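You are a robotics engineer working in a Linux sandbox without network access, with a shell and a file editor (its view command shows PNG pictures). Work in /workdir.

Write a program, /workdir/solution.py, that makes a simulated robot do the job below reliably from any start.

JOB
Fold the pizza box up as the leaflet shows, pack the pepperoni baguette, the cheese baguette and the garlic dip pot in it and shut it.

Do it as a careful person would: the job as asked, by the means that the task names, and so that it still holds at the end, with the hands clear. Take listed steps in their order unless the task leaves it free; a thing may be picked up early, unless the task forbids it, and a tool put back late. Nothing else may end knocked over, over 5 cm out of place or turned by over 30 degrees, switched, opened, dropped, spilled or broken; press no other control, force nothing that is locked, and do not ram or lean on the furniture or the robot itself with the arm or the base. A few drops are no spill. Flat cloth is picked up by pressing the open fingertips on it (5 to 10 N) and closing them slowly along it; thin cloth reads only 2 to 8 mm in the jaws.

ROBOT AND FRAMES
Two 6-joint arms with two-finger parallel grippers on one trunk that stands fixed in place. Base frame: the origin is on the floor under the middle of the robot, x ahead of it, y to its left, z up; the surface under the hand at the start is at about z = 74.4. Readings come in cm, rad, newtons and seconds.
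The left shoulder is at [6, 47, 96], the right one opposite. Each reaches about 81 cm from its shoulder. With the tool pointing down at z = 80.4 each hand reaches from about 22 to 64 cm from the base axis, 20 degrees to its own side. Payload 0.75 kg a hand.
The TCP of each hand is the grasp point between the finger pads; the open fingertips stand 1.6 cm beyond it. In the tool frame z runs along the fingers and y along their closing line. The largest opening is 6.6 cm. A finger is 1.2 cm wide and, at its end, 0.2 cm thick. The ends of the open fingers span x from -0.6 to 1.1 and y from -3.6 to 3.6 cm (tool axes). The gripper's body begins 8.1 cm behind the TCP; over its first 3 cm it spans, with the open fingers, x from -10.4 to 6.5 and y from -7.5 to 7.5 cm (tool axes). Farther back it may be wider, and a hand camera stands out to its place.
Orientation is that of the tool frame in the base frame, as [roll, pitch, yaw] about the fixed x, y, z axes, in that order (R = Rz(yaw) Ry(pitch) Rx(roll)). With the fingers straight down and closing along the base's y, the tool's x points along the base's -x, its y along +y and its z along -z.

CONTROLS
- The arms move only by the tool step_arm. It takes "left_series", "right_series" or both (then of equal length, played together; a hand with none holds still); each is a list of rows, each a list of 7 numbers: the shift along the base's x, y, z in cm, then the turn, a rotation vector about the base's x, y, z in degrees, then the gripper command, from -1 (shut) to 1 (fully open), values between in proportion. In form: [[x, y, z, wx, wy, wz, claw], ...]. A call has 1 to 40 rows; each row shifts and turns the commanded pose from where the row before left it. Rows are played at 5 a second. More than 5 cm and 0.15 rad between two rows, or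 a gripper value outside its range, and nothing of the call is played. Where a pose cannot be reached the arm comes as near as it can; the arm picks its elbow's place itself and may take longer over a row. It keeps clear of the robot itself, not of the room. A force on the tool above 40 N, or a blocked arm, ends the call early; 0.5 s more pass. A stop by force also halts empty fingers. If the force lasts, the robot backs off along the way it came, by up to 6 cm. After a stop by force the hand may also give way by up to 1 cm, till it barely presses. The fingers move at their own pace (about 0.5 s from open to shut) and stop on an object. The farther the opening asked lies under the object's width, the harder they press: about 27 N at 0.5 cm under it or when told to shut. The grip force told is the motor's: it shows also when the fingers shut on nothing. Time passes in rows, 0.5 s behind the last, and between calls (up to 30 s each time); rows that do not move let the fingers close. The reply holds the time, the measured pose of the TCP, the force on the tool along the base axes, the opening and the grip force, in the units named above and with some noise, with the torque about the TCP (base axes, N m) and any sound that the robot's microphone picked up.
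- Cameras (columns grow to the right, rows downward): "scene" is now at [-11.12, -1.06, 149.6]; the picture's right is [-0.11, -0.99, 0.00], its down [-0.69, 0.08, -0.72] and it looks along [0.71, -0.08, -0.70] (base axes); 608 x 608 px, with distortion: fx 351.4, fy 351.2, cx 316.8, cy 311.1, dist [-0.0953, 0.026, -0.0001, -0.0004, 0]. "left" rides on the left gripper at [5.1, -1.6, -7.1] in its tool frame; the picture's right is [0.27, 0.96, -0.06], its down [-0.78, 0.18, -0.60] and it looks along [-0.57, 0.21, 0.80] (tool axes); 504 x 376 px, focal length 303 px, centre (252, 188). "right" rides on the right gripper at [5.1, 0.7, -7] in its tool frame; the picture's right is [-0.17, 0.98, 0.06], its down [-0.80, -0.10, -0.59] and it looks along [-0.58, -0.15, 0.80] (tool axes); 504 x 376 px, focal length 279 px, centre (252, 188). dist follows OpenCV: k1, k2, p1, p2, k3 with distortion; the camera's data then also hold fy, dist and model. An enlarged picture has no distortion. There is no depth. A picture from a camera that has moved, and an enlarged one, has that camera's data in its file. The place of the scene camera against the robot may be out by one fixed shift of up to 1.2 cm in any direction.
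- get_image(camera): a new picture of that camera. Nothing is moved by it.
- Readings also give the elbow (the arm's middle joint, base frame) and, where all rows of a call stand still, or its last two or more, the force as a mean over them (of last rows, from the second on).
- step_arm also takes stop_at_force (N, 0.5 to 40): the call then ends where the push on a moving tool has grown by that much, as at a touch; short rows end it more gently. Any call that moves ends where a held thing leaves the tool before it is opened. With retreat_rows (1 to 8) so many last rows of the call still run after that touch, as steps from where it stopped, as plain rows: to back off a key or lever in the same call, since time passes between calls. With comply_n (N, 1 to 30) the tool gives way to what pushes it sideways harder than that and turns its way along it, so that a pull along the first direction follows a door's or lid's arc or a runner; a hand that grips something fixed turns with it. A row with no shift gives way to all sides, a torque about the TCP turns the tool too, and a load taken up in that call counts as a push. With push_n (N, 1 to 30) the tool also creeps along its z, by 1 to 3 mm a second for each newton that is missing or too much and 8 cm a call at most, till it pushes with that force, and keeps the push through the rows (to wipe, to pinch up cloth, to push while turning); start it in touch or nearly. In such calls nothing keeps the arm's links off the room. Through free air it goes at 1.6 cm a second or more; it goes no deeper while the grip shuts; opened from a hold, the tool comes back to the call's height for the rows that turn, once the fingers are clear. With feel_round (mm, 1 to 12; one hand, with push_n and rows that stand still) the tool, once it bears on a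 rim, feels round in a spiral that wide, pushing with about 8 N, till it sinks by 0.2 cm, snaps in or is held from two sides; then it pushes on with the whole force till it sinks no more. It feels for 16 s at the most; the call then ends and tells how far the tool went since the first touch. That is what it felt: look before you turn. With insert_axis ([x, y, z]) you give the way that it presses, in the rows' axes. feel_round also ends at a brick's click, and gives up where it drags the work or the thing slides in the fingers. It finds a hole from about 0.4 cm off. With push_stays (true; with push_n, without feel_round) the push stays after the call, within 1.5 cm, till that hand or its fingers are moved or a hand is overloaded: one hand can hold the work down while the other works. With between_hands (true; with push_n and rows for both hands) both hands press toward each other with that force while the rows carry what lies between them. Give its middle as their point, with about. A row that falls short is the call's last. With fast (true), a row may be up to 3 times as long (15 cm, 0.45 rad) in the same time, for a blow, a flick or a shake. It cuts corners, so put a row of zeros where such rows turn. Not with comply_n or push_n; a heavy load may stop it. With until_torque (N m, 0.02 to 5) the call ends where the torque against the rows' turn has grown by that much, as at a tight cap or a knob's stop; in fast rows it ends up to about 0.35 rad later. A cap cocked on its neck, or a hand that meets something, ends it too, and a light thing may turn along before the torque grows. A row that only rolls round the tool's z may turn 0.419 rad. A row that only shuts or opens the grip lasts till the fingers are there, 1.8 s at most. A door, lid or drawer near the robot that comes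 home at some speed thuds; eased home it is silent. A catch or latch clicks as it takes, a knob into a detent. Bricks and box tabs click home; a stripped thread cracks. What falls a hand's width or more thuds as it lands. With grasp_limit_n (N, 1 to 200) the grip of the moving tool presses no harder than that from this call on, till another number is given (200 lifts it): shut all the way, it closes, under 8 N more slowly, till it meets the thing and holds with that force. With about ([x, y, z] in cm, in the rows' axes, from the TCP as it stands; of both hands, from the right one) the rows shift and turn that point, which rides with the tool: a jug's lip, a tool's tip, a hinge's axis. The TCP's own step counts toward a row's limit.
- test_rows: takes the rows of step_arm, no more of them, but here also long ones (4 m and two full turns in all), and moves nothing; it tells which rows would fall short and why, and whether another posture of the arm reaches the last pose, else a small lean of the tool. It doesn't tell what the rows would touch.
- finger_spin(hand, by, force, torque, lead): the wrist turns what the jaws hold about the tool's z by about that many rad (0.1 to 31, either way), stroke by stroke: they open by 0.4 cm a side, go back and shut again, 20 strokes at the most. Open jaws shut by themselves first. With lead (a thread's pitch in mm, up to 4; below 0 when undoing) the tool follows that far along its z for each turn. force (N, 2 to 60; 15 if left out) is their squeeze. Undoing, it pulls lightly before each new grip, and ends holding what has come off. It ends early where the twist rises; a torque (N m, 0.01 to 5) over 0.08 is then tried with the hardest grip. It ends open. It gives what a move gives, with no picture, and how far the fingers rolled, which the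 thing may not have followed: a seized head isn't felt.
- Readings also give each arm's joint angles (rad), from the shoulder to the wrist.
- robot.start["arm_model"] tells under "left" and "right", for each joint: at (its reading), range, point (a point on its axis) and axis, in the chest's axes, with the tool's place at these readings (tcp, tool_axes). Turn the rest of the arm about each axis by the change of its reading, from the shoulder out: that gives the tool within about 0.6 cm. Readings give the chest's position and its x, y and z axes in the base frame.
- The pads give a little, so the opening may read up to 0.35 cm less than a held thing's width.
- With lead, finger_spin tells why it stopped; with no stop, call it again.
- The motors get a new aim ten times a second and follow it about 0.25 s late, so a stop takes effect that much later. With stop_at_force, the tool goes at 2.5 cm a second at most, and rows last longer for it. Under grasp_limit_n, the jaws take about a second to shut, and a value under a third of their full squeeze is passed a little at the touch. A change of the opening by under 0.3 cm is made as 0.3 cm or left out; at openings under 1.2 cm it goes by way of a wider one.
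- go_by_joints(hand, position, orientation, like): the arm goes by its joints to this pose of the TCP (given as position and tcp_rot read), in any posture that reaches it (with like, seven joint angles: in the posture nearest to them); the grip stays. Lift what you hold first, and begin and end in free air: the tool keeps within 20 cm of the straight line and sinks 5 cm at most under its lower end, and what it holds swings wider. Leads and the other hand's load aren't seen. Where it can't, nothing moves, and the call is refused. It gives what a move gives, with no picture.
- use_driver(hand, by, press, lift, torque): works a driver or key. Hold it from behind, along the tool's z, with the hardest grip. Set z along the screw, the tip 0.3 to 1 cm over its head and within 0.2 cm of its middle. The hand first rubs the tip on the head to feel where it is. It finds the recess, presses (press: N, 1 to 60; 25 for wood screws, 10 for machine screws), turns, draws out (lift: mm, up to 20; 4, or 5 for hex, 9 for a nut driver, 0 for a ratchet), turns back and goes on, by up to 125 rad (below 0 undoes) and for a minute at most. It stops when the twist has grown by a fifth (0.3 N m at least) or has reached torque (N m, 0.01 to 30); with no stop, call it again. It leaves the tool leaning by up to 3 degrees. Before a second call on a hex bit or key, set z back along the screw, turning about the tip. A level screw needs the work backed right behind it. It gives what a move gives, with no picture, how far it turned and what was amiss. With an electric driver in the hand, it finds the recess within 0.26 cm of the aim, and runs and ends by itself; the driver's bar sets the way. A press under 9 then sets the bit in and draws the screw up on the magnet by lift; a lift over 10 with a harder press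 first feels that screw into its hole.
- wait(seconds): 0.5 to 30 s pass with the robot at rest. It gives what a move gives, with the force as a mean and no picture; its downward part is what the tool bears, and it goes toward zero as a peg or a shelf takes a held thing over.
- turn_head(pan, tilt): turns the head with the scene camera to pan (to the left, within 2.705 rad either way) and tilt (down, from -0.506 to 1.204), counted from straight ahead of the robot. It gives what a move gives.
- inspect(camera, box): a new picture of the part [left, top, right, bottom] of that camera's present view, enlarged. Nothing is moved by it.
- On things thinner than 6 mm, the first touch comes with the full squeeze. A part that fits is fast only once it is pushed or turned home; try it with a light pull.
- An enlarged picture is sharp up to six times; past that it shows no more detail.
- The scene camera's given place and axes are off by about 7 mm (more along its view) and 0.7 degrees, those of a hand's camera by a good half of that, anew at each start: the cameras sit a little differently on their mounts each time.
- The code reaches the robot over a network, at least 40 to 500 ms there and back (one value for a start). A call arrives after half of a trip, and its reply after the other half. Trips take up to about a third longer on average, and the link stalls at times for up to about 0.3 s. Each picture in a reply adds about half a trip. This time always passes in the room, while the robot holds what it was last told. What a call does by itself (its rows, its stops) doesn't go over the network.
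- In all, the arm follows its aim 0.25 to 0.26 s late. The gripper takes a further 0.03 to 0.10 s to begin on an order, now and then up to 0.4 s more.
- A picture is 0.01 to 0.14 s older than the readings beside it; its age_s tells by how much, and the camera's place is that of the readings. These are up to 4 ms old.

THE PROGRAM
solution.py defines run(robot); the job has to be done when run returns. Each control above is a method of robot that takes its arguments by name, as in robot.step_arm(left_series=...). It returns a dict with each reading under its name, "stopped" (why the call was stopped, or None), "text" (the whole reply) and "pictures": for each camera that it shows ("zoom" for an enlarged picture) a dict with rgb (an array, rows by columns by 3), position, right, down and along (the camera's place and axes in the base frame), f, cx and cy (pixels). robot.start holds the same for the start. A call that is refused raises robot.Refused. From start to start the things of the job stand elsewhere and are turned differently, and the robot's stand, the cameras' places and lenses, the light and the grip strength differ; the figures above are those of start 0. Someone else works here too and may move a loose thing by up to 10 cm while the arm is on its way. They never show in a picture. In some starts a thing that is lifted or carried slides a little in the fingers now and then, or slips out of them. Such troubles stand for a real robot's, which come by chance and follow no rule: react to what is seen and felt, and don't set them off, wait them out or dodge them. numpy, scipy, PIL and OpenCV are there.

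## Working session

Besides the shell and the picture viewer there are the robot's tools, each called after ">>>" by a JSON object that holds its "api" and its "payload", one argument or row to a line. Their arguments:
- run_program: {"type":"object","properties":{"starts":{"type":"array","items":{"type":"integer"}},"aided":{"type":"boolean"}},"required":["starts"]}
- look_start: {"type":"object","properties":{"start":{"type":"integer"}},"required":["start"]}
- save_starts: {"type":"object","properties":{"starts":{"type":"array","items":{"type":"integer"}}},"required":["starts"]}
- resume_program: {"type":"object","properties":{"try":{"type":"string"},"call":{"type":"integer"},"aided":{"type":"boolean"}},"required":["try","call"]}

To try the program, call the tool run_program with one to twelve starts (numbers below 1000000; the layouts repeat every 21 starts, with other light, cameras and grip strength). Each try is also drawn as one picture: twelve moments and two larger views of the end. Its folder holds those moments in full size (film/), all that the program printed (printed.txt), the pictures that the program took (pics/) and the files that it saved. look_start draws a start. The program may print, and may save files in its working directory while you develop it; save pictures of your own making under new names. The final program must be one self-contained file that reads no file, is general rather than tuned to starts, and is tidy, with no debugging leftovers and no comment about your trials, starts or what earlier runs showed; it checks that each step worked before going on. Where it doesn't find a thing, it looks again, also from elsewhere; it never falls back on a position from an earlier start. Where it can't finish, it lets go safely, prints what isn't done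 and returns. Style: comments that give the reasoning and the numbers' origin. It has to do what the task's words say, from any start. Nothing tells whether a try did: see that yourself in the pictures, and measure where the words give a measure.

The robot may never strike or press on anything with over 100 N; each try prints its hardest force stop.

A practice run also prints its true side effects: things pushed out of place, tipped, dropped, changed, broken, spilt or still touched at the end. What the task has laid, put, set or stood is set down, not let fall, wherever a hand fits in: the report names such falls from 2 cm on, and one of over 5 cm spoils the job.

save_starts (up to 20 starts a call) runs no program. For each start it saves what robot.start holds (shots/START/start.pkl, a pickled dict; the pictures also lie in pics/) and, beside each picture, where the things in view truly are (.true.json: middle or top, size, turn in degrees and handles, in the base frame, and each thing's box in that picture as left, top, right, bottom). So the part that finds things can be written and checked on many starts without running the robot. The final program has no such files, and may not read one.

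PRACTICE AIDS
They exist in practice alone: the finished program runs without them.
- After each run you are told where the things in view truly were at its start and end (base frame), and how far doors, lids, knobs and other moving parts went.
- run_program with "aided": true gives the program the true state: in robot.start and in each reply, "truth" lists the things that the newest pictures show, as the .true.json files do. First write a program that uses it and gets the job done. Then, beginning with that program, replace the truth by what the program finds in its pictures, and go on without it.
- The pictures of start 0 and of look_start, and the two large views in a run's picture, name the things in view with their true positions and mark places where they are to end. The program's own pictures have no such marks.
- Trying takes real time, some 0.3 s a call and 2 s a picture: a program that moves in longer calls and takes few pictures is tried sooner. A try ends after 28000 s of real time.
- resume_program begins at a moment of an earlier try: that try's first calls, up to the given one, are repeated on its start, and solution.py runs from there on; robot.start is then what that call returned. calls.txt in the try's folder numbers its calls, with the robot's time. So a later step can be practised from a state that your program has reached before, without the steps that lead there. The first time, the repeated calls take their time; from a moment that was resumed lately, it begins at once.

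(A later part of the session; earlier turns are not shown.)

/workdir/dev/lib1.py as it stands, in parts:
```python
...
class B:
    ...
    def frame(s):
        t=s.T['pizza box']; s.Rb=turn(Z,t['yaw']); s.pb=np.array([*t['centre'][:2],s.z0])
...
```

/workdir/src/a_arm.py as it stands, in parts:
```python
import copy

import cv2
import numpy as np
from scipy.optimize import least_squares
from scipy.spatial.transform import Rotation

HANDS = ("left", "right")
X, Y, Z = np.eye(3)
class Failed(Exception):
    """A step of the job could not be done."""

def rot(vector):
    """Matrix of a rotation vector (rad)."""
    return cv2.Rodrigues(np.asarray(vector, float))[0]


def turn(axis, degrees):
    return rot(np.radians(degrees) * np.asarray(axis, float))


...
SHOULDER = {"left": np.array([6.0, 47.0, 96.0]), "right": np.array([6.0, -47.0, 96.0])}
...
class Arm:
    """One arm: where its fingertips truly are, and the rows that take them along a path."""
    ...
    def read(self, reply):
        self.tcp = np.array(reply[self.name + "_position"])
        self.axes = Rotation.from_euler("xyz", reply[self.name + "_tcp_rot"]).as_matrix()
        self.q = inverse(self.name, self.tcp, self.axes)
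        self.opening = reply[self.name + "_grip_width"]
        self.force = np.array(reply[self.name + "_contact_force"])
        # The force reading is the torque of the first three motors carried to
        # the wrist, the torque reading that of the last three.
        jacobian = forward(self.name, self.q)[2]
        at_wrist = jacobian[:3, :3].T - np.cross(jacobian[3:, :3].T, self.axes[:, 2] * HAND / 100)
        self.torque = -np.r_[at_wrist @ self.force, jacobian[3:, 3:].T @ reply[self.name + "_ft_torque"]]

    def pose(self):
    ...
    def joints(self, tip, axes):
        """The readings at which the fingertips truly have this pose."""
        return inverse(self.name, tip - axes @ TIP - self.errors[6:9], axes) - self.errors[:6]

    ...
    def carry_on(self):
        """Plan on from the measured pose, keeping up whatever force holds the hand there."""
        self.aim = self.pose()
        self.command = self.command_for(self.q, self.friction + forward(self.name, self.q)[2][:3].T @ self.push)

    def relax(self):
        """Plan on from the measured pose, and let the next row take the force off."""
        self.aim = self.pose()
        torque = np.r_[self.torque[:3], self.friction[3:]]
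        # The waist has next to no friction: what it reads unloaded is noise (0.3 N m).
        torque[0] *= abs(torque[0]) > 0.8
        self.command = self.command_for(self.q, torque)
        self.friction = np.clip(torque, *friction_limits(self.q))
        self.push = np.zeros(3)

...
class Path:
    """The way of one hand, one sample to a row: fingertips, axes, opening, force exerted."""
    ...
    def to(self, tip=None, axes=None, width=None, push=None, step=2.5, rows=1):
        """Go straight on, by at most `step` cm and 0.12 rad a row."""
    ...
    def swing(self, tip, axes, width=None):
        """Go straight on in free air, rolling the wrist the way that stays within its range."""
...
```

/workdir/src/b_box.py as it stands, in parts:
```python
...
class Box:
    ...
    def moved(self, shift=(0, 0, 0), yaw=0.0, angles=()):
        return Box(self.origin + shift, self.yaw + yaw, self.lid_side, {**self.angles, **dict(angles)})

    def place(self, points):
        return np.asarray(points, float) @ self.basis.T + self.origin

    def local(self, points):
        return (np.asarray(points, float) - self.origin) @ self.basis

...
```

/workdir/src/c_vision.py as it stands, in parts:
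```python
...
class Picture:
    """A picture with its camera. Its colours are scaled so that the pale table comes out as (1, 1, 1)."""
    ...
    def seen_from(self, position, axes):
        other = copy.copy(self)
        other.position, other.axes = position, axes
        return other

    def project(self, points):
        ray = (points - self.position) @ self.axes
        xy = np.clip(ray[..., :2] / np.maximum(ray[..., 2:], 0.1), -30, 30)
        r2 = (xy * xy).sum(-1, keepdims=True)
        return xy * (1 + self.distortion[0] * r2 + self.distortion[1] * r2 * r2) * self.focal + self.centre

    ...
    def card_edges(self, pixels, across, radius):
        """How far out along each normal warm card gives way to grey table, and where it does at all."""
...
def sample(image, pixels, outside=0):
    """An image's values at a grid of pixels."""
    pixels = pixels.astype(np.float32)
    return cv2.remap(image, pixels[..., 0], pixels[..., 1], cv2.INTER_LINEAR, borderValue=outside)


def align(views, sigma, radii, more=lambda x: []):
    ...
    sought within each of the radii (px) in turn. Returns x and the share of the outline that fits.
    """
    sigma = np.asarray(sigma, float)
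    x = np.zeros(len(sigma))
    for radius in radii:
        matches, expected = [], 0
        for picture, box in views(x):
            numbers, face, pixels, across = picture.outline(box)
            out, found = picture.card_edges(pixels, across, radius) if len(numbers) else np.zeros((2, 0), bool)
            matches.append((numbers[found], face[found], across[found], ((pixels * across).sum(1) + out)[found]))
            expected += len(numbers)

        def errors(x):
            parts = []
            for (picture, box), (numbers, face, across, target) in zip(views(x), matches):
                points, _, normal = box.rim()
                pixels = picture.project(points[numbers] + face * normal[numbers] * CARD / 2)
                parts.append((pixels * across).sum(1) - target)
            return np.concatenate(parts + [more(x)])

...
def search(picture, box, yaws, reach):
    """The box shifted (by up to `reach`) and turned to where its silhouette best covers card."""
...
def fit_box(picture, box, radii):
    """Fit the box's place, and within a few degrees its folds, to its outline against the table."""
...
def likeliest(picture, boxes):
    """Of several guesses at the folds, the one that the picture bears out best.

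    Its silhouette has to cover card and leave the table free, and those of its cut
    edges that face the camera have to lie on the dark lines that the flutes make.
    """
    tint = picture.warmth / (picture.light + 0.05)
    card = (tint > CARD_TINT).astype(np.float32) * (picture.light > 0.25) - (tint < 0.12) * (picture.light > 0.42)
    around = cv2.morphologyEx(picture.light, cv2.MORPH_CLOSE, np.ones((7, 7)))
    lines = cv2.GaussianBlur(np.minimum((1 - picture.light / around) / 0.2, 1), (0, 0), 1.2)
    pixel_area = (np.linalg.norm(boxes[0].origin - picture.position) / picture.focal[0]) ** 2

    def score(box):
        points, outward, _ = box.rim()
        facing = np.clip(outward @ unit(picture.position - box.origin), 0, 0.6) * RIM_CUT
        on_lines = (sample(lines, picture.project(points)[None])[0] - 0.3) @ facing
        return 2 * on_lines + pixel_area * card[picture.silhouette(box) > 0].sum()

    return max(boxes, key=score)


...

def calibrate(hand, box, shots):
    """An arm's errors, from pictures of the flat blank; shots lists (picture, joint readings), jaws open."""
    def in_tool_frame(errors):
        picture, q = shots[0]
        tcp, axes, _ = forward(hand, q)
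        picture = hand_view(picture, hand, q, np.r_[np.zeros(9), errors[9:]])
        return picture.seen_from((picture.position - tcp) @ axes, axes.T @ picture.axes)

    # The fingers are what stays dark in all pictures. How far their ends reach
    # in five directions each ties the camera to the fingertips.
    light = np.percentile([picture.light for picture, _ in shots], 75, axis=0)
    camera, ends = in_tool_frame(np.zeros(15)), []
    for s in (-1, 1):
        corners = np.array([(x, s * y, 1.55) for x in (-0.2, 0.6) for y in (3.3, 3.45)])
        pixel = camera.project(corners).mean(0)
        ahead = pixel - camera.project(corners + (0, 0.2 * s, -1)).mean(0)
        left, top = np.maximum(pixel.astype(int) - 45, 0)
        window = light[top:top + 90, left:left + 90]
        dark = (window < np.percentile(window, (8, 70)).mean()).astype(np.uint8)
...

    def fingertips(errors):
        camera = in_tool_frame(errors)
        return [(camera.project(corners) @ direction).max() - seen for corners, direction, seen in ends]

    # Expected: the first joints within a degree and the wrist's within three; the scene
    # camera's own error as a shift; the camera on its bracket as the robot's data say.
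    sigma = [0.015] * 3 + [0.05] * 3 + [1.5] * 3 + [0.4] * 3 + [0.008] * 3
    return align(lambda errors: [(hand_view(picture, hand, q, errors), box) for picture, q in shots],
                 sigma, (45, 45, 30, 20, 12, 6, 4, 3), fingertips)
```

```bash
cd /workdir && python3 - <<'E'
s=open('/workdir/src/a_arm.py').read()
s=s.replace('''import copy

import cv2
import numpy as np
from scipy.optimize import least_squares
''','''import copy
from collections import namedtuple
from itertools import product

import cv2
import numpy as np
from scipy.spatial.distance import cdist
''').replace('''        self.torque = -np.r_[at_wrist @ self.force, jacobian[3:, 3:].T @ reply[self.name + "_ft_torque"]]
''','''        self.torque = -at_wrist @ self.force
''').replace('''        # The force reading is the torque of the first three motors carried to
        # the wrist, the torque reading that of the last three.
''','''        self.moment = np.array(reply[self.name + "_ft_torque"])
        # The force reading is the torque of the first three motors, carried to the wrist.
''').replace('np.r_[self.torque[:3], self.friction[3:]]','np.r_[self.torque, self.friction[3:]]').replace('''def rot(vector):''','''class Retry(Exception):
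    """This go at a step has gone amiss; let go, look and begin it again."""


def rot(vector):''')
open('/workdir/src/a_arm.py','w').write(s)
s=open('/workdir/src/c_vision.py').read()
s=s.replace('''    lines = cv2.GaussianBlur(np.minimum((1 - picture.light / around) / 0.2, 1), (0, 0), 1.2)
''','''    lines = cv2.GaussianBlur(np.minimum((1 - picture.light / around) / 0.2, 1), (0, 0), 1.2) - 0.3
    # Along the table every edge casts a dark line, which says nothing.
    lines *= cv2.erode(cv2.morphologyEx((card > 0).astype(np.uint8), cv2.MORPH_CLOSE, np.ones((7, 7))), np.ones((9, 9)))
''').replace("(sample(lines, picture.project(points)[None])[0] - 0.3) @ facing","sample(lines, picture.project(points)[None])[0] @ facing")
s=s.replace('''            expected += len(numbers)
''','''            expected += (sample(picture.light, (pixels + 4 * across)[None]) > 0.42).sum()
''').replace('''picture.card_edges(pixels, across, radius) if len(numbers) else np.zeros((2, 0), bool)''','picture.card_edges(pixels, across, radius)').replace('''    pixels = pixels.astype(np.float32)
''','''    if not pixels.size:
        return np.zeros(pixels.shape[:2], image.dtype)
    pixels = pixels.astype(np.float32)
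''').replace('def calibrate(hand, box, shots):','def calibrate(hand, shots):').replace('shots lists (picture, joint readings), jaws open','shots lists (picture, joint readings, blank)').replace('picture, q = shots[0]','picture, q, _ = shots[0]').replace('for picture, _ in shots','for picture, _, _ in shots').replace('for picture, q in shots','for picture, q, box in shots')
open('/workdir/src/c_vision.py','w').write(s)
E
cat > src/d_rig.py <<'E'


# ------------------------------------------------- moving in the box's frame

# A pose of a hand in the box frame. `point` is the place of one fingertip (finger = -1 or 1
# along the attitude's y) or of their middle (0), `push` the force that the hand is to exert,
# and `shut` has the jaws squeeze while what they hold keeps them `width` apart.
Spot = namedtuple("Spot", "point attitude width finger push shut", defaults=(0, (0, 0, 0), False))

# Corners of the hand from its fingertips (tool axes): the finger rail, the bracket, the camera, the wrist.
HULL = np.array([(x, y, z) for z in (-9.6, -12.6)
                 for x, y in ((2, 7.5), (2, -7.5), (-2, 7.5), (-2, -7.5), (2, 0), (-6, 0), (-10.6, 2), (-10.6, -2))]
                + [(6.3, 2.5, -8), (6.3, -2.5, -8), (0, 0, -17), (0, 0, -21.5)])
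# The robot's deck ends at x = 17.7 and z = 83.3; its own guard wants 3.5 cm more.
DECK_X, DECK_Z = 21.2, 86.8
DOWN = np.diag([-1.0, 1.0, -1.0])


def jaws_x(lean=0.0, yaw=0.0, tilt=0.0):
    """Jaws closing along the box's x; with lean > 0 the fingers point toward the lid's end."""
    return turn(Z, yaw) @ turn(Y, tilt) @ turn(X, lean) @ np.array([Y, X, -Z]).T


def jaws_y(lean=0.0, yaw=0.0):
    """Jaws closing along the box's y; with lean > 0 the fingers point toward the lid's end."""
    return turn(Z, yaw) @ turn(X, lean) @ DOWN


class Rig:
    """The robot, with what it has found out about its arms, its camera and the box."""

    def __init__(self, robot):
        self.robot = robot
        self.arms = [Arm(hand) for hand in HANDS]
        self.box = None
        self.camera_tilt = np.eye(3)    # turns the scene camera's given axes to its true ones
        self.untouched = False          # no hand has gone to the box since the last look at it
        self.clicks = 0
        self.take(robot.start)
        for arm in self.arms:
            arm.relax()

    @property
    def front(self):
        """The arm at the end of the front wall."""
        return self.arms[self.box.lid_side > 0]

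    @property
    def rear(self):
        """The arm at the end of the lid."""
        return self.arms[self.box.lid_side < 0]

    def take(self, reply):
        for arm in self.arms:
            arm.read(reply)
        self.clicks += str(reply.get("heard")).count("click")
        return reply

    def wait(self, seconds):
        self.take(self.robot.wait(seconds=seconds))

    def play(self, *paths, **options):
        """Play the paths together; tell whether they ran to their end."""
        series = {path.arm.name + "_series": path.arm.rows(path.samples) for path in paths}
        count = max(map(len, series.values()))
        for rows in series.values():
            rows += [[0.0] * 6 + rows[-1][6:]] * (count - len(rows))
        for first in range(0, count, 40):
            reply = self.take(self.robot.step_arm(
                **{name: rows[first:first + 40] for name, rows in series.items()}, **options))
            if reply["stopped"] or any("out of reach" in key for key in reply):
                for arm in self.arms:
                    push = arm.push
                    if arm.name + "_series" in series:
                        arm.relax()
                    elif reply["stopped"] and push.any():
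                        # A stop takes the force off the holding hand as well.
                        arm.relax()
                        self.play(Path(arm).to(push=push, rows=3))
                return False
        return True

    def pose(self, spot, flip):
        """A spot as a sample of a path in the room."""
        tip = self.box.place(spot.point - spot.finger * spot.width / 2 * spot.attitude[:, 1])
        axes = self.box.basis @ spot.attitude * (flip, flip * self.box.lid_side, 1)
        return tip, axes, 0.0 if spot.shut else spot.width, self.box.basis @ spot.push

    def spot(self, arm, finger=0):
        """Where the hand is aimed now, with the opening that it has."""
        attitude = self.box.basis.T @ arm.aim[1] * (arm.flip, arm.flip * self.box.lid_side, 1)
        return Spot(self.box.local(arm.aim[0]) + finger * arm.opening / 2 * attitude[:, 1], attitude,
                    arm.opening, finger, arm.push @ self.box.basis, arm.width == 0)

    def miss(self, arm, spot):
        """How far the hand is from a spot."""
        return np.linalg.norm(arm.pose()[0] - self.pose(spot, arm.flip)[0])

    def strain(self, arm, tip, axes, floor=1.0):
        """By about how many cm a pose overstretches the arm or brings the hand too near to something."""
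        q, hull = arm.joints(tip, axes), tip + HULL @ axes.T
        other_tip, other_axes = self.arms[arm is self.arms[0]].pose()
        return np.maximum([
            np.linalg.norm(hull[-1] - arm.errors[6:9] - SHOULDER[arm.name]) - 59, 20 * (q[1] - 1.18),
            # With the hand in line with the forearm, the wrist would have to spin.
            10 * (0.35 - q[4]), 10 * (q[4] - 2.1), 10 * (abs(q[3]) - 2.9), 10 * (abs(q[5]) - 2.9),
            np.minimum(DECK_X + arm.errors[6] - hull[:, 0], DECK_Z + arm.errors[8] - hull[:, 2]).max(),
            self.box.origin[2] + floor - hull[:, 2].min(),
            4.5 - cdist(hull, other_tip + HULL @ other_axes.T).min()], 0).sum()

    def choose(self, arm, way, *choices, flips=(1, -1), floor=1.0):
        """The arguments, one of each list of choices (best first), for which the arm can follow way(*arguments)."""
        best = np.inf, None, None
        for ranks in sorted(product(*(range(len(options)) for options in choices)), key=sum):
            if 0.2 * sum(ranks) >= best[0]:
                break
            arguments = [options[rank] for options, rank in zip(choices, ranks)]
            for flip in flips:
                poses = [self.pose(spot, flip)[:2] for spot in way(*arguments)]
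                # Other things being equal, the bracket stays off the far side, where the leaflet stands.
                farthest = max(self.box.local(tip + HULL @ axes.T)[:, 0].max() for tip, axes in poses)
                cost = (3 * max(self.strain(arm, *pose, floor) for pose in poses) + 0.2 * sum(ranks)
                        + 0.02 * np.clip(farthest - 15, 0, 10) + 0.01 * abs(arm.joints(*poses[0])[5]))
                if cost < best[0]:
                    best = cost, arguments, flip
        arm.flip = best[2]
        return best[1]

    def go(self, arm, *spots, step=0.8, rows=1, fresh=True, **options):
        """Go through the spots; if fresh, from where the hand is measured to be, which makes up for its lag."""
        if fresh:
            arm.carry_on()
        path = Path(arm)
        for spot in spots:
            path.to(*self.pose(spot, arm.flip), step=step, rows=rows)
        return self.play(path, **options)

    def settle(self, arm, spot, within=0.25):
        """Go to a spot, and correct until the hand is there."""
        for _ in range(3):
            if not self.go(arm, spot, step=0.6) or self.miss(arm, spot) < within:
                break
        if self.miss(arm, spot) > within + 0.7:
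            raise Retry(f"the {arm.name} hand does not get to its place")

    def travel(self, arm, tip, axes, width, height):
        """Rise to a height over the table, and swing over to above a pose."""
        level = self.box.origin[2] + height
        arm.relax()
        path = Path(arm)
        if path.tip[2] < level:
            path.to([*path.tip[:2], level])
        self.play(path.swing(np.array([*tip[:2], max(level, tip[2])]), axes, width))

    def approach(self, arm, spot, height=9.0):
        """Come down on a spot from above."""
        tip, axes, width, _ = self.pose(spot, arm.flip)
        self.travel(arm, tip, axes, width, height)
        if self.untouched and fit_box(self.close_up(), self.box, (3,))[0] < 0.4:
            raise Retry("the box is no longer where it was seen")
        self.untouched = False
        self.go(arm, spot, step=1.5)
        if self.miss(arm, spot) > 1.2:
            raise Retry(f"the {arm.name} hand does not get to its place")

    def bear_down(self, arm, push):
        """With the fingers resting lightly on something, press on it."""
        arm.aim = arm.pose()[0], arm.aim[1]
        self.play(Path(arm).to(push=self.box.basis @ push, rows=2))

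    def hold(self, arm, x, y, leans, width=4.0, push=(0, 0, -16)):
        """Press the card on the table. The hand leans back toward its own arm, out of the other's way."""
        own = 1 if arm is self.front else -1

        def way(lean, yaw):
            return [Spot((x, y, z), jaws_x(own * lean, -own * yaw), width) for z in (2, 0.6)]

        above, on = way(*self.choose(arm, way, leans, (0, 10, 20, 30)))
        self.approach(arm, above)
        self.go(arm, on, on._replace(push=(0, 0, -6)), step=0.5, rows=2)
        self.bear_down(arm, push)

    def pinch(self, arm, spot, thickness=CARD):
        """Shut the jaws at a spot and make sure that they hold card; the pads give by about 0.1 cm."""
        self.settle(arm, spot)
        self.go(arm, spot._replace(shut=True), rows=4)
        if not 0.08 < arm.opening < thickness + 0.4:
            raise Retry(f"the {arm.name} hand has not got the card")

    def withdraw(self, arm, width=None, back=0.0, up=7.0):
        """Take the force off, open, and draw back along the fingers and upward."""
        arm.relax()
        path = Path(arm).to(width=width, rows=3)
        self.play(path.to(path.tip - back * path.axes[:, 2] + up * Z, step=1.5), grasp_limit_n=200)

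    def park(self):
        """Take the hands out to the sides, where they hide nothing from the scene camera."""
        level = max(self.box.origin[2] + 22, 96) if self.box else 97
        for arm, s in zip(self.arms, (1, -1)):
            rest = np.array([28, s * 56, level])
            arm.relax()
            path = Path(arm)
            if np.linalg.norm(path.tip - rest) > 5:
                self.play(path.to([*path.tip[:2], max(path.tip[2], level - 9)]).swing(rest, DOWN))

    def picture(self, camera):
        picture = Picture(self.robot.get_image(camera=camera)["pictures"][camera])
        return picture.seen_from(picture.position, self.camera_tilt @ picture.axes) if camera == "scene" else picture

    def close_up(self, margin=16):
        """An enlarged picture of the box, with room round it for any panel that may still lie flat."""
        flat = Box(self.box.origin, self.box.yaw, self.box.lid_side)
        pixels = self.overview.project(np.vstack(self.box.corners() + flat.corners()))
        corners = np.clip([pixels.min(0) - margin, pixels.max(0) + margin], 0, self.overview.light.shape[::-1])
        picture = Picture(self.robot.inspect(camera="scene", box=corners.astype(int).ravel().tolist())["pictures"]["zoom"])
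        return picture.seen_from(picture.position, self.camera_tilt @ picture.axes)

    def expect(self, angles):
        self.box = self.box.moved(angles=angles)

    def survey(self, *groups):
        """Measure where the box lies. Each group maps creases to the folds that they may have."""
        for attempt in range(3):
            picture, box = self.close_up(16 + 50 * attempt), self.box
            if attempt:
                box = search(picture, box, range(-24 * attempt, 24 * attempt + 1, 2), 14)
            box = fit_box(picture, box, (14, 7, 4))[1]
            for group in groups:
                box = likeliest(picture, [box.moved(angles=zip(group, folds)) for folds in product(*group.values())])
            fit, box = fit_box(picture, box, (6, 3, 3))
            if fit > 0.6:
                self.box, self.untouched = box, True
                return
        raise Failed("the box cannot be made out")
E
```

```text
(no output)
```

```bash
cd /workdir && ls && ls src dev && wc -l src/* && cat src/a_arm.py src/b_box.py
```

```text
dev
mk.sh
mont.py
pics
runs
shots
solution.py
src
start0
dev:
a_arm_old.py
cal.pkl
cal0.py
cal3.py
e1.py
e10.py
e11.py
e12.py
e13.py
e14.py
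e15.py
e16.py
e17.py
e18.py
e19.py
e2.py
e20.py
e21.py
e22.py
e23.py
e24.py
e25.py
e26.py
e27.py
e28.py
e29.py
e3.py
e30.py
e31.py
e32.py
e33.py
e34.py
e35.py
e36.py
e37.py
e38.py
e4.py
e5.py
e6.py
e7.py
e8.py
e9.py
kin.py
lib0.py
lib1.py
lib2.py
lib3.py
lib4.py
load.py
top.py
vis0.py

src:
a_arm.py
b_box.py
c_vision.py
d_rig.py
  190 src/a_arm.py
  113 src/b_box.py
  242 src/c_vision.py
  234 src/d_rig.py
  779 total
import copy
from collections import namedtuple
from itertools import product

import cv2
import numpy as np
from scipy.spatial.distance import cdist
from scipy.spatial.transform import Rotation

HANDS = ("left", "right")
X, Y, Z = np.eye(3)


class Failed(Exception):
    """A step of the job could not be done."""


class Retry(Exception):
    """This go at a step has gone amiss; let go, look and begin it again."""


def rot(vector):
    """Matrix of a rotation vector (rad)."""
    return cv2.Rodrigues(np.asarray(vector, float))[0]


def turn(axis, degrees):
    return rot(np.radians(degrees) * np.asarray(axis, float))


def rotvec(matrix):
    return Rotation.from_matrix(matrix).as_rotvec()


def unit(vector):
    return np.asarray(vector, float) / np.linalg.norm(vector)


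# ------------------------------------------------------------------ the arms

# Lengths (cm) and the upper arm's crank (rad), from robot.start["arm_model"].
SHOULDER = {"left": np.array([6.0, 47.0, 96.0]), "right": np.array([6.0, -47.0, 96.0])}
UPPER_ARM, CRANK, FOREARM, HAND = 30.585, 0.196, 30.0, 19.97
LOWER_LIMIT = np.array([-3.05, -1.81, 0.03, -3.05, -1.83, -3.05])
UPPER_LIMIT = np.array([3.05, 1.22, 3.10, 3.05, 2.19, 3.05])
# All poses below are those of the point midway between the fingertips. This is
# its place in the tool frame, as the hand cameras see the fingers' ends.
TIP = np.array([0.2, 0.0, 1.52])
OPEN = 6.6
# The soft joints' stiffness (N m/rad), from the lag between command and reading.
STIFFNESS = np.array([65.0, 180.0, 182.0, 24.0, 78.0, 10.0])


def friction_limits(q):
    """Motor torques (N m) that turn the joints back and on; the shoulder's grow with its load."""
    load = max(np.sin(q[1] + CRANK), 0)
    return (-np.array([0.2, 1.63 + 2.65 * load, 1.4, 0.09, 0.3, 0.04]),
            np.array([0.2, 0.82 + 1.3 * load, 1.2, 0.09, 0.3, 0.04]))


def forward(hand, q):
    """TCP, tool axes and Jacobian (per metre) at the joint angles q."""
    waist = rot(q[0] * Z)
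    elbow = SHOULDER[hand] + waist @ rot((q[1] + CRANK) * Y)[:, 2] * UPPER_ARM
    fore = waist @ rot((q[1] + q[2]) * Y)
    wrist = elbow + fore[:, 2] * FOREARM
    rolled = fore @ rot(q[3] * Z)
    axes = rolled @ rot(q[4] * Y) @ rot(q[5] * Z)
    tcp = wrist + axes[:, 2] * HAND
    joint_axes = np.array([Z, waist[:, 1], waist[:, 1], fore[:, 2], rolled[:, 1], axes[:, 2]])
    levers = tcp - np.array([SHOULDER[hand], SHOULDER[hand], elbow, wrist, wrist, wrist])
    return tcp, axes, np.vstack([np.cross(joint_axes, levers / 100).T, joint_axes.T])


def inverse(hand, tcp, axes):
    """Joint angles with the elbow up; beyond its reach the arm comes out straight."""
    wrist = tcp - axes[:, 2] * HAND - SHOULDER[hand]
    cosine = (wrist @ wrist - UPPER_ARM ** 2 - FOREARM ** 2) / (2 * UPPER_ARM * FOREARM)
    bend = np.arccos(np.clip(cosine, -1, 1))
    waist = np.arctan2(wrist[1], wrist[0])
    upper = np.arctan2(np.hypot(*wrist[:2]), wrist[2]) - np.arctan2(
        FOREARM * np.sin(bend), UPPER_ARM + FOREARM * np.cos(bend))
    m = (rot(waist * Z) @ rot((upper + bend) * Y)).T @ axes
    return np.array([waist, upper - CRANK, bend + CRANK, np.arctan2(m[1, 2], m[0, 2]),
                     np.arccos(np.clip(m[2, 2], -1, 1)), np.arctan2(m[2, 1], -m[2, 0])])


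class Arm:
    """One arm: where its fingertips truly are, and the rows that take them along a path."""

    def __init__(self, name):
        self.name = name
        # True less read: six joint angles, the arm's place, the camera's place and turn on its bracket.
        self.errors = np.zeros(15)
        self.flip = 1                   # -1 while the hand works turned half round its fingers' axis
        self.width = OPEN               # the opening last asked for
        self.push = np.zeros(3)         # the force last asked for
        self.friction = np.zeros(6)
        self.aim = self.command = None

    def read(self, reply):
        self.tcp = np.array(reply[self.name + "_position"])
        self.axes = Rotation.from_euler("xyz", reply[self.name + "_tcp_rot"]).as_matrix()
        self.q = inverse(self.name, self.tcp, self.axes)
        self.opening = reply[self.name + "_grip_width"]
        self.force = np.array(reply[self.name + "_contact_force"])
        self.moment = np.array(reply[self.name + "_ft_torque"])
        # The force reading is the torque of the first three motors, carried to the wrist.
        jacobian = forward(self.name, self.q)[2]
        at_wrist = jacobian[:3, :3].T - np.cross(jacobian[3:, :3].T, self.axes[:, 2] * HAND / 100)
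        self.torque = -at_wrist @ self.force

    def pose(self):
        """True place of the fingertips' middle, and the true tool axes."""
        tcp, axes, _ = forward(self.name, self.q + self.errors[:6])
        return tcp + self.errors[6:9] + axes @ TIP, axes

    def joints(self, tip, axes):
        """The readings at which the fingertips truly have this pose."""
        return inverse(self.name, tip - axes @ TIP - self.errors[6:9], axes) - self.errors[:6]

    def command_for(self, q, torque):
        """The pose to command so that the joints rest at q while they exert this torque."""
        return forward(self.name, q + torque / STIFFNESS)[:2]

    def carry_on(self):
        """Plan on from the measured pose, keeping up whatever force holds the hand there."""
        self.aim = self.pose()
        self.command = self.command_for(self.q, self.friction + forward(self.name, self.q)[2][:3].T @ self.push)

    def relax(self):
        """Plan on from the measured pose, and let the next row take the force off."""
        self.aim = self.pose()
        torque = np.r_[self.torque, self.friction[3:]]
        # The waist has next to no friction: what it reads unloaded is noise (0.3 N m).
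        torque[0] *= abs(torque[0]) > 0.8
        self.command = self.command_for(self.q, torque)
        self.friction = np.clip(torque, *friction_limits(self.q))
        self.push = np.zeros(3)

    def rows(self, samples):
        """Rows for step_arm. Each joint is led by its friction and by the force asked for."""
        rows, before = [], self.joints(*self.aim)
        for tip, axes, width, push in samples:
            q = self.joints(tip, axes)
            # A joint that has to move 2 mrad (1 mm at the hand) gets the whole lead.
            low, high = friction_limits(q)
            self.friction = np.clip(self.friction + (q - before) / 0.002 * (high - low), low, high)
            command = self.command_for(q, self.friction + forward(self.name, q)[2][:3].T @ push)
            row = np.r_[command[0] - self.command[0], np.degrees(rotvec(command[1] @ self.command[1].T))]
            # step_arm takes 5 cm and 8.6 degrees to a row.
            parts = int(np.ceil(max(np.linalg.norm(row[:3]) / 4.9, np.linalg.norm(row[3:]) / 8.5, 1)))
            rows += [[*(row / parts).tolist(), float(np.clip(2 * width / OPEN - 1, -1, 1))]] * parts
            self.aim, self.command, self.width, self.push, before = (tip, axes), command, width, push, q
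        return rows


class Path:
    """The way of one hand, one sample to a row: fingertips, axes, opening, force exerted."""

    def __init__(self, arm):
        self.arm = arm
        self.tip, self.axes = arm.aim
        self.width, self.push = arm.width, arm.push
        self.samples = []

    def to(self, tip=None, axes=None, width=None, push=None, step=2.5, rows=1):
        """Go straight on, by at most `step` cm and 0.12 rad a row."""
        tip = self.tip if tip is None else np.asarray(tip, float)
        axes = self.axes if axes is None else axes
        width = self.width if width is None else width
        push = self.push if push is None else np.asarray(push, float)
        spin = rotvec(axes @ self.axes.T)
        count = int(np.ceil(max(rows, np.linalg.norm(tip - self.tip) / step, np.linalg.norm(spin) / 0.12)))
        for t in np.arange(1, count + 1) / count:
            self.samples.append((self.tip + t * (tip - self.tip), rot(t * spin) @ self.axes,
                                 self.width + t * (width - self.width), self.push + t * (push - self.push)))
        self.tip, self.axes, self.width, self.push = tip, axes, width, push
        return self

    def swing(self, tip, axes, width=None):
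        """Go straight on in free air, rolling the wrist the way that stays within its range."""
        first, last = self.arm.joints(self.tip, self.axes), self.arm.joints(tip, axes)
        roll = last[5] - first[5]
        start, start_axes = self.tip, self.axes
        lean = rotvec(axes @ rot(-roll * Z) @ start_axes.T)
        count = int(np.ceil(max(1, np.linalg.norm(tip - start) / 3, (abs(roll) + np.linalg.norm(lean)) / 0.118)))
        for t in np.arange(1, count + 1) / count:
            self.to(start + t * (tip - start), rot(t * lean) @ start_axes @ rot(t * roll * Z), width, step=3.1)
        return self


# ------------------------------------------------------------------- the box

# The box frame lies on the table under the middle of the base: x runs away from
# the robot, y toward the lid. Where the lid lies to the right it is a mirrored
# frame, so the same moves serve with the hands' parts swapped.
NEAR, FAR = -1, 1
WHICH = {NEAR: "near", FAR: "far"}
# Measures (cm) of the blank, taken from enlarged pictures of it lying flat.
CARD = 0.3
SIDE_X, WING_X, EAR_Y, WALL_Y, LID_Y, FLAP_Y = 10.17, 9.7, 10.33, 10.66, 15.45, 35.74
WALL, STRIP, LID, FLAP = 4.8, 0.69, 20.3, 4.0


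def blank():
    """The panels: name -> (parent, a point of its crease, the way it extends, its outline)."""
    def whole(half):
        return half + [(-x, y) for x, y in half[::-1]]

    panels = {
        "base": (None, (0, 0), Y, whole([(SIDE_X, -WALL_Y), (SIDE_X, WALL_Y)])),
        "front wall": ("base", (0, -WALL_Y), -Y, whole([(10.25, -15.46), (10.25, -WALL_Y)])),
        "top strip": ("front wall", (0, -15.46), -Y, whole([(9.9, -16.15), (9.9, -15.46)])),
        "inner wall": ("top strip", (0, -16.15), -Y, whole(
            [(3.75, -20.65), (4.0, -20.95), (7.15, -20.95), (7.4, -20.65), (9.6, -20.65), (9.9, -16.15)])),
        "back wall": ("base", (0, WALL_Y), Y, whole([(10.25, WALL_Y), (10.25, LID_Y)])),
        "lid": ("back wall", (0, LID_Y), Y, whole([(9.85, LID_Y), (9.85, FLAP_Y)])),
        "flap": ("lid", (0, FLAP_Y), Y, whole([(9.3, FLAP_Y), (8.1, 39.75)])),
    }
    for s, which in WHICH.items():
        for name, parent, (x, y), outward, outline in (
                ("side", "base", (SIDE_X, 0), s * X,
                 [(SIDE_X, -EAR_Y), (14.97, -EAR_Y), (14.97, EAR_Y), (SIDE_X, EAR_Y)]),
                ("front ear", f"{which} side", (0, -EAR_Y), -Y,
                 [(10.45, -16.25), (13.75, -16.25), (14.8, -14.25), (14.8, -EAR_Y), (10.45, -EAR_Y)]),
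                ("back ear", f"{which} side", (0, EAR_Y), Y,
                 [(10.45, EAR_Y), (14.8, EAR_Y), (14.8, 13.8), (13.75, 15.8), (10.45, 15.8)]),
                ("wing", "lid", (WING_X, 0), s * X, [(WING_X, 15.95), (10.6, 16.2), (11.45, 16.8), (12.45, 18.05),
                                                     (13.7, 20.4), (13.7, 33.5), (WING_X, 35.1)])):
            panels[f"{which} {name}"] = parent, (s * x, y), outward, [(s * u, v) for u, v in outline[::s]]
    return panels


def rim_samples(spacing=0.5):
    """Points along all outlines of the flat blank: panel's number, place, outward direction, cut or creased."""
    samples = []
    for number, (name, (*_, outline)) in enumerate(PANELS.items()):
        creases = [panel[1:3] for other, panel in PANELS.items() if panel[0] and name in (other, panel[0])]
        corners = np.c_[outline, np.zeros(len(outline))]
        for a, b in zip(corners, np.roll(corners, -1, 0)):
            cut = all(abs((np.array([a, b]) - (*point, 0)) @ outward).max() > 0.2 for point, outward in creases)
            count = int(np.linalg.norm(b - a) / spacing)
            samples += [(number, a + (i + 0.5) / count * (b - a), unit(np.cross(b - a, Z)), cut) for i in range(count)]
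    return [np.array(column) for column in zip(*samples)]


PANELS = blank()
CREASES = list(PANELS)[1:]
RIM_PANEL, RIM_POINT, RIM_OUTWARD, RIM_CUT = rim_samples()


def rising(outward, degrees):
    """The way a panel extends once it is folded by this much; 90 more gives its inner face's normal."""
    return outward * np.cos(np.radians(degrees)) + Z * np.sin(np.radians(degrees))


def on_card(crease, outward, *links, off=0.0):
    """The point that is reached from a crease over (fold, length) links, `off` from the card on its outside."""
    point, total = np.array([*crease, CARD / 2]), 0
    for degrees, length in links:
        total += degrees
        point = point + length * rising(outward, total)
    return point - off * rising(outward, total + 90)


class Box:
    """Where the box lies and how far each crease is folded (degrees)."""

    def __init__(self, origin, yaw, lid_side, angles=None):
        self.origin, self.yaw, self.lid_side = np.asarray(origin, float), yaw, lid_side
        self.basis = turn(Z, yaw) @ np.diag([1.0, lid_side, 1.0])
        self.angles = angles or dict.fromkeys(CREASES, 0.0)

    def moved(self, shift=(0, 0, 0), yaw=0.0, angles=()):
        return Box(self.origin + shift, self.yaw + yaw, self.lid_side, {**self.angles, **dict(angles)})

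    def place(self, points):
        return np.asarray(points, float) @ self.basis.T + self.origin

    def local(self, points):
        return (np.asarray(points, float) - self.origin) @ self.basis

    def frames(self):
        """For each panel, the matrix and shift that take a point of the flat blank to the room."""
        frames = {"base": (self.basis, self.origin + Z * CARD / 2)}
        for name in CREASES:
            parent, crease, (x, y, _), _ = PANELS[name]
            matrix, shift = frames[parent]
            folded = matrix @ turn((y, -x, 0), self.angles[name])
            frames[name] = folded, shift + (matrix - folded)[:, :2] @ crease
        return [np.array(column) for column in zip(*frames.values())]

    def rim(self):
        """The rim samples in the room: place (in the middle of the card), outward direction, panel's normal."""
        matrix, shift = (part[RIM_PANEL] for part in self.frames())
        return (np.einsum("nij,nj->ni", matrix, RIM_POINT) + shift,
                np.einsum("nij,nj->ni", matrix, RIM_OUTWARD), matrix[:, :, 2])

    def corners(self):
        """For each panel, the corners of both its faces in the room."""
        return [np.array([(x, y, z * CARD / 2) for x, y in panel[3] for z in (-1, 1)]) @ matrix.T + shift
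                for panel, matrix, shift in zip(PANELS.values(), *self.frames())]
```

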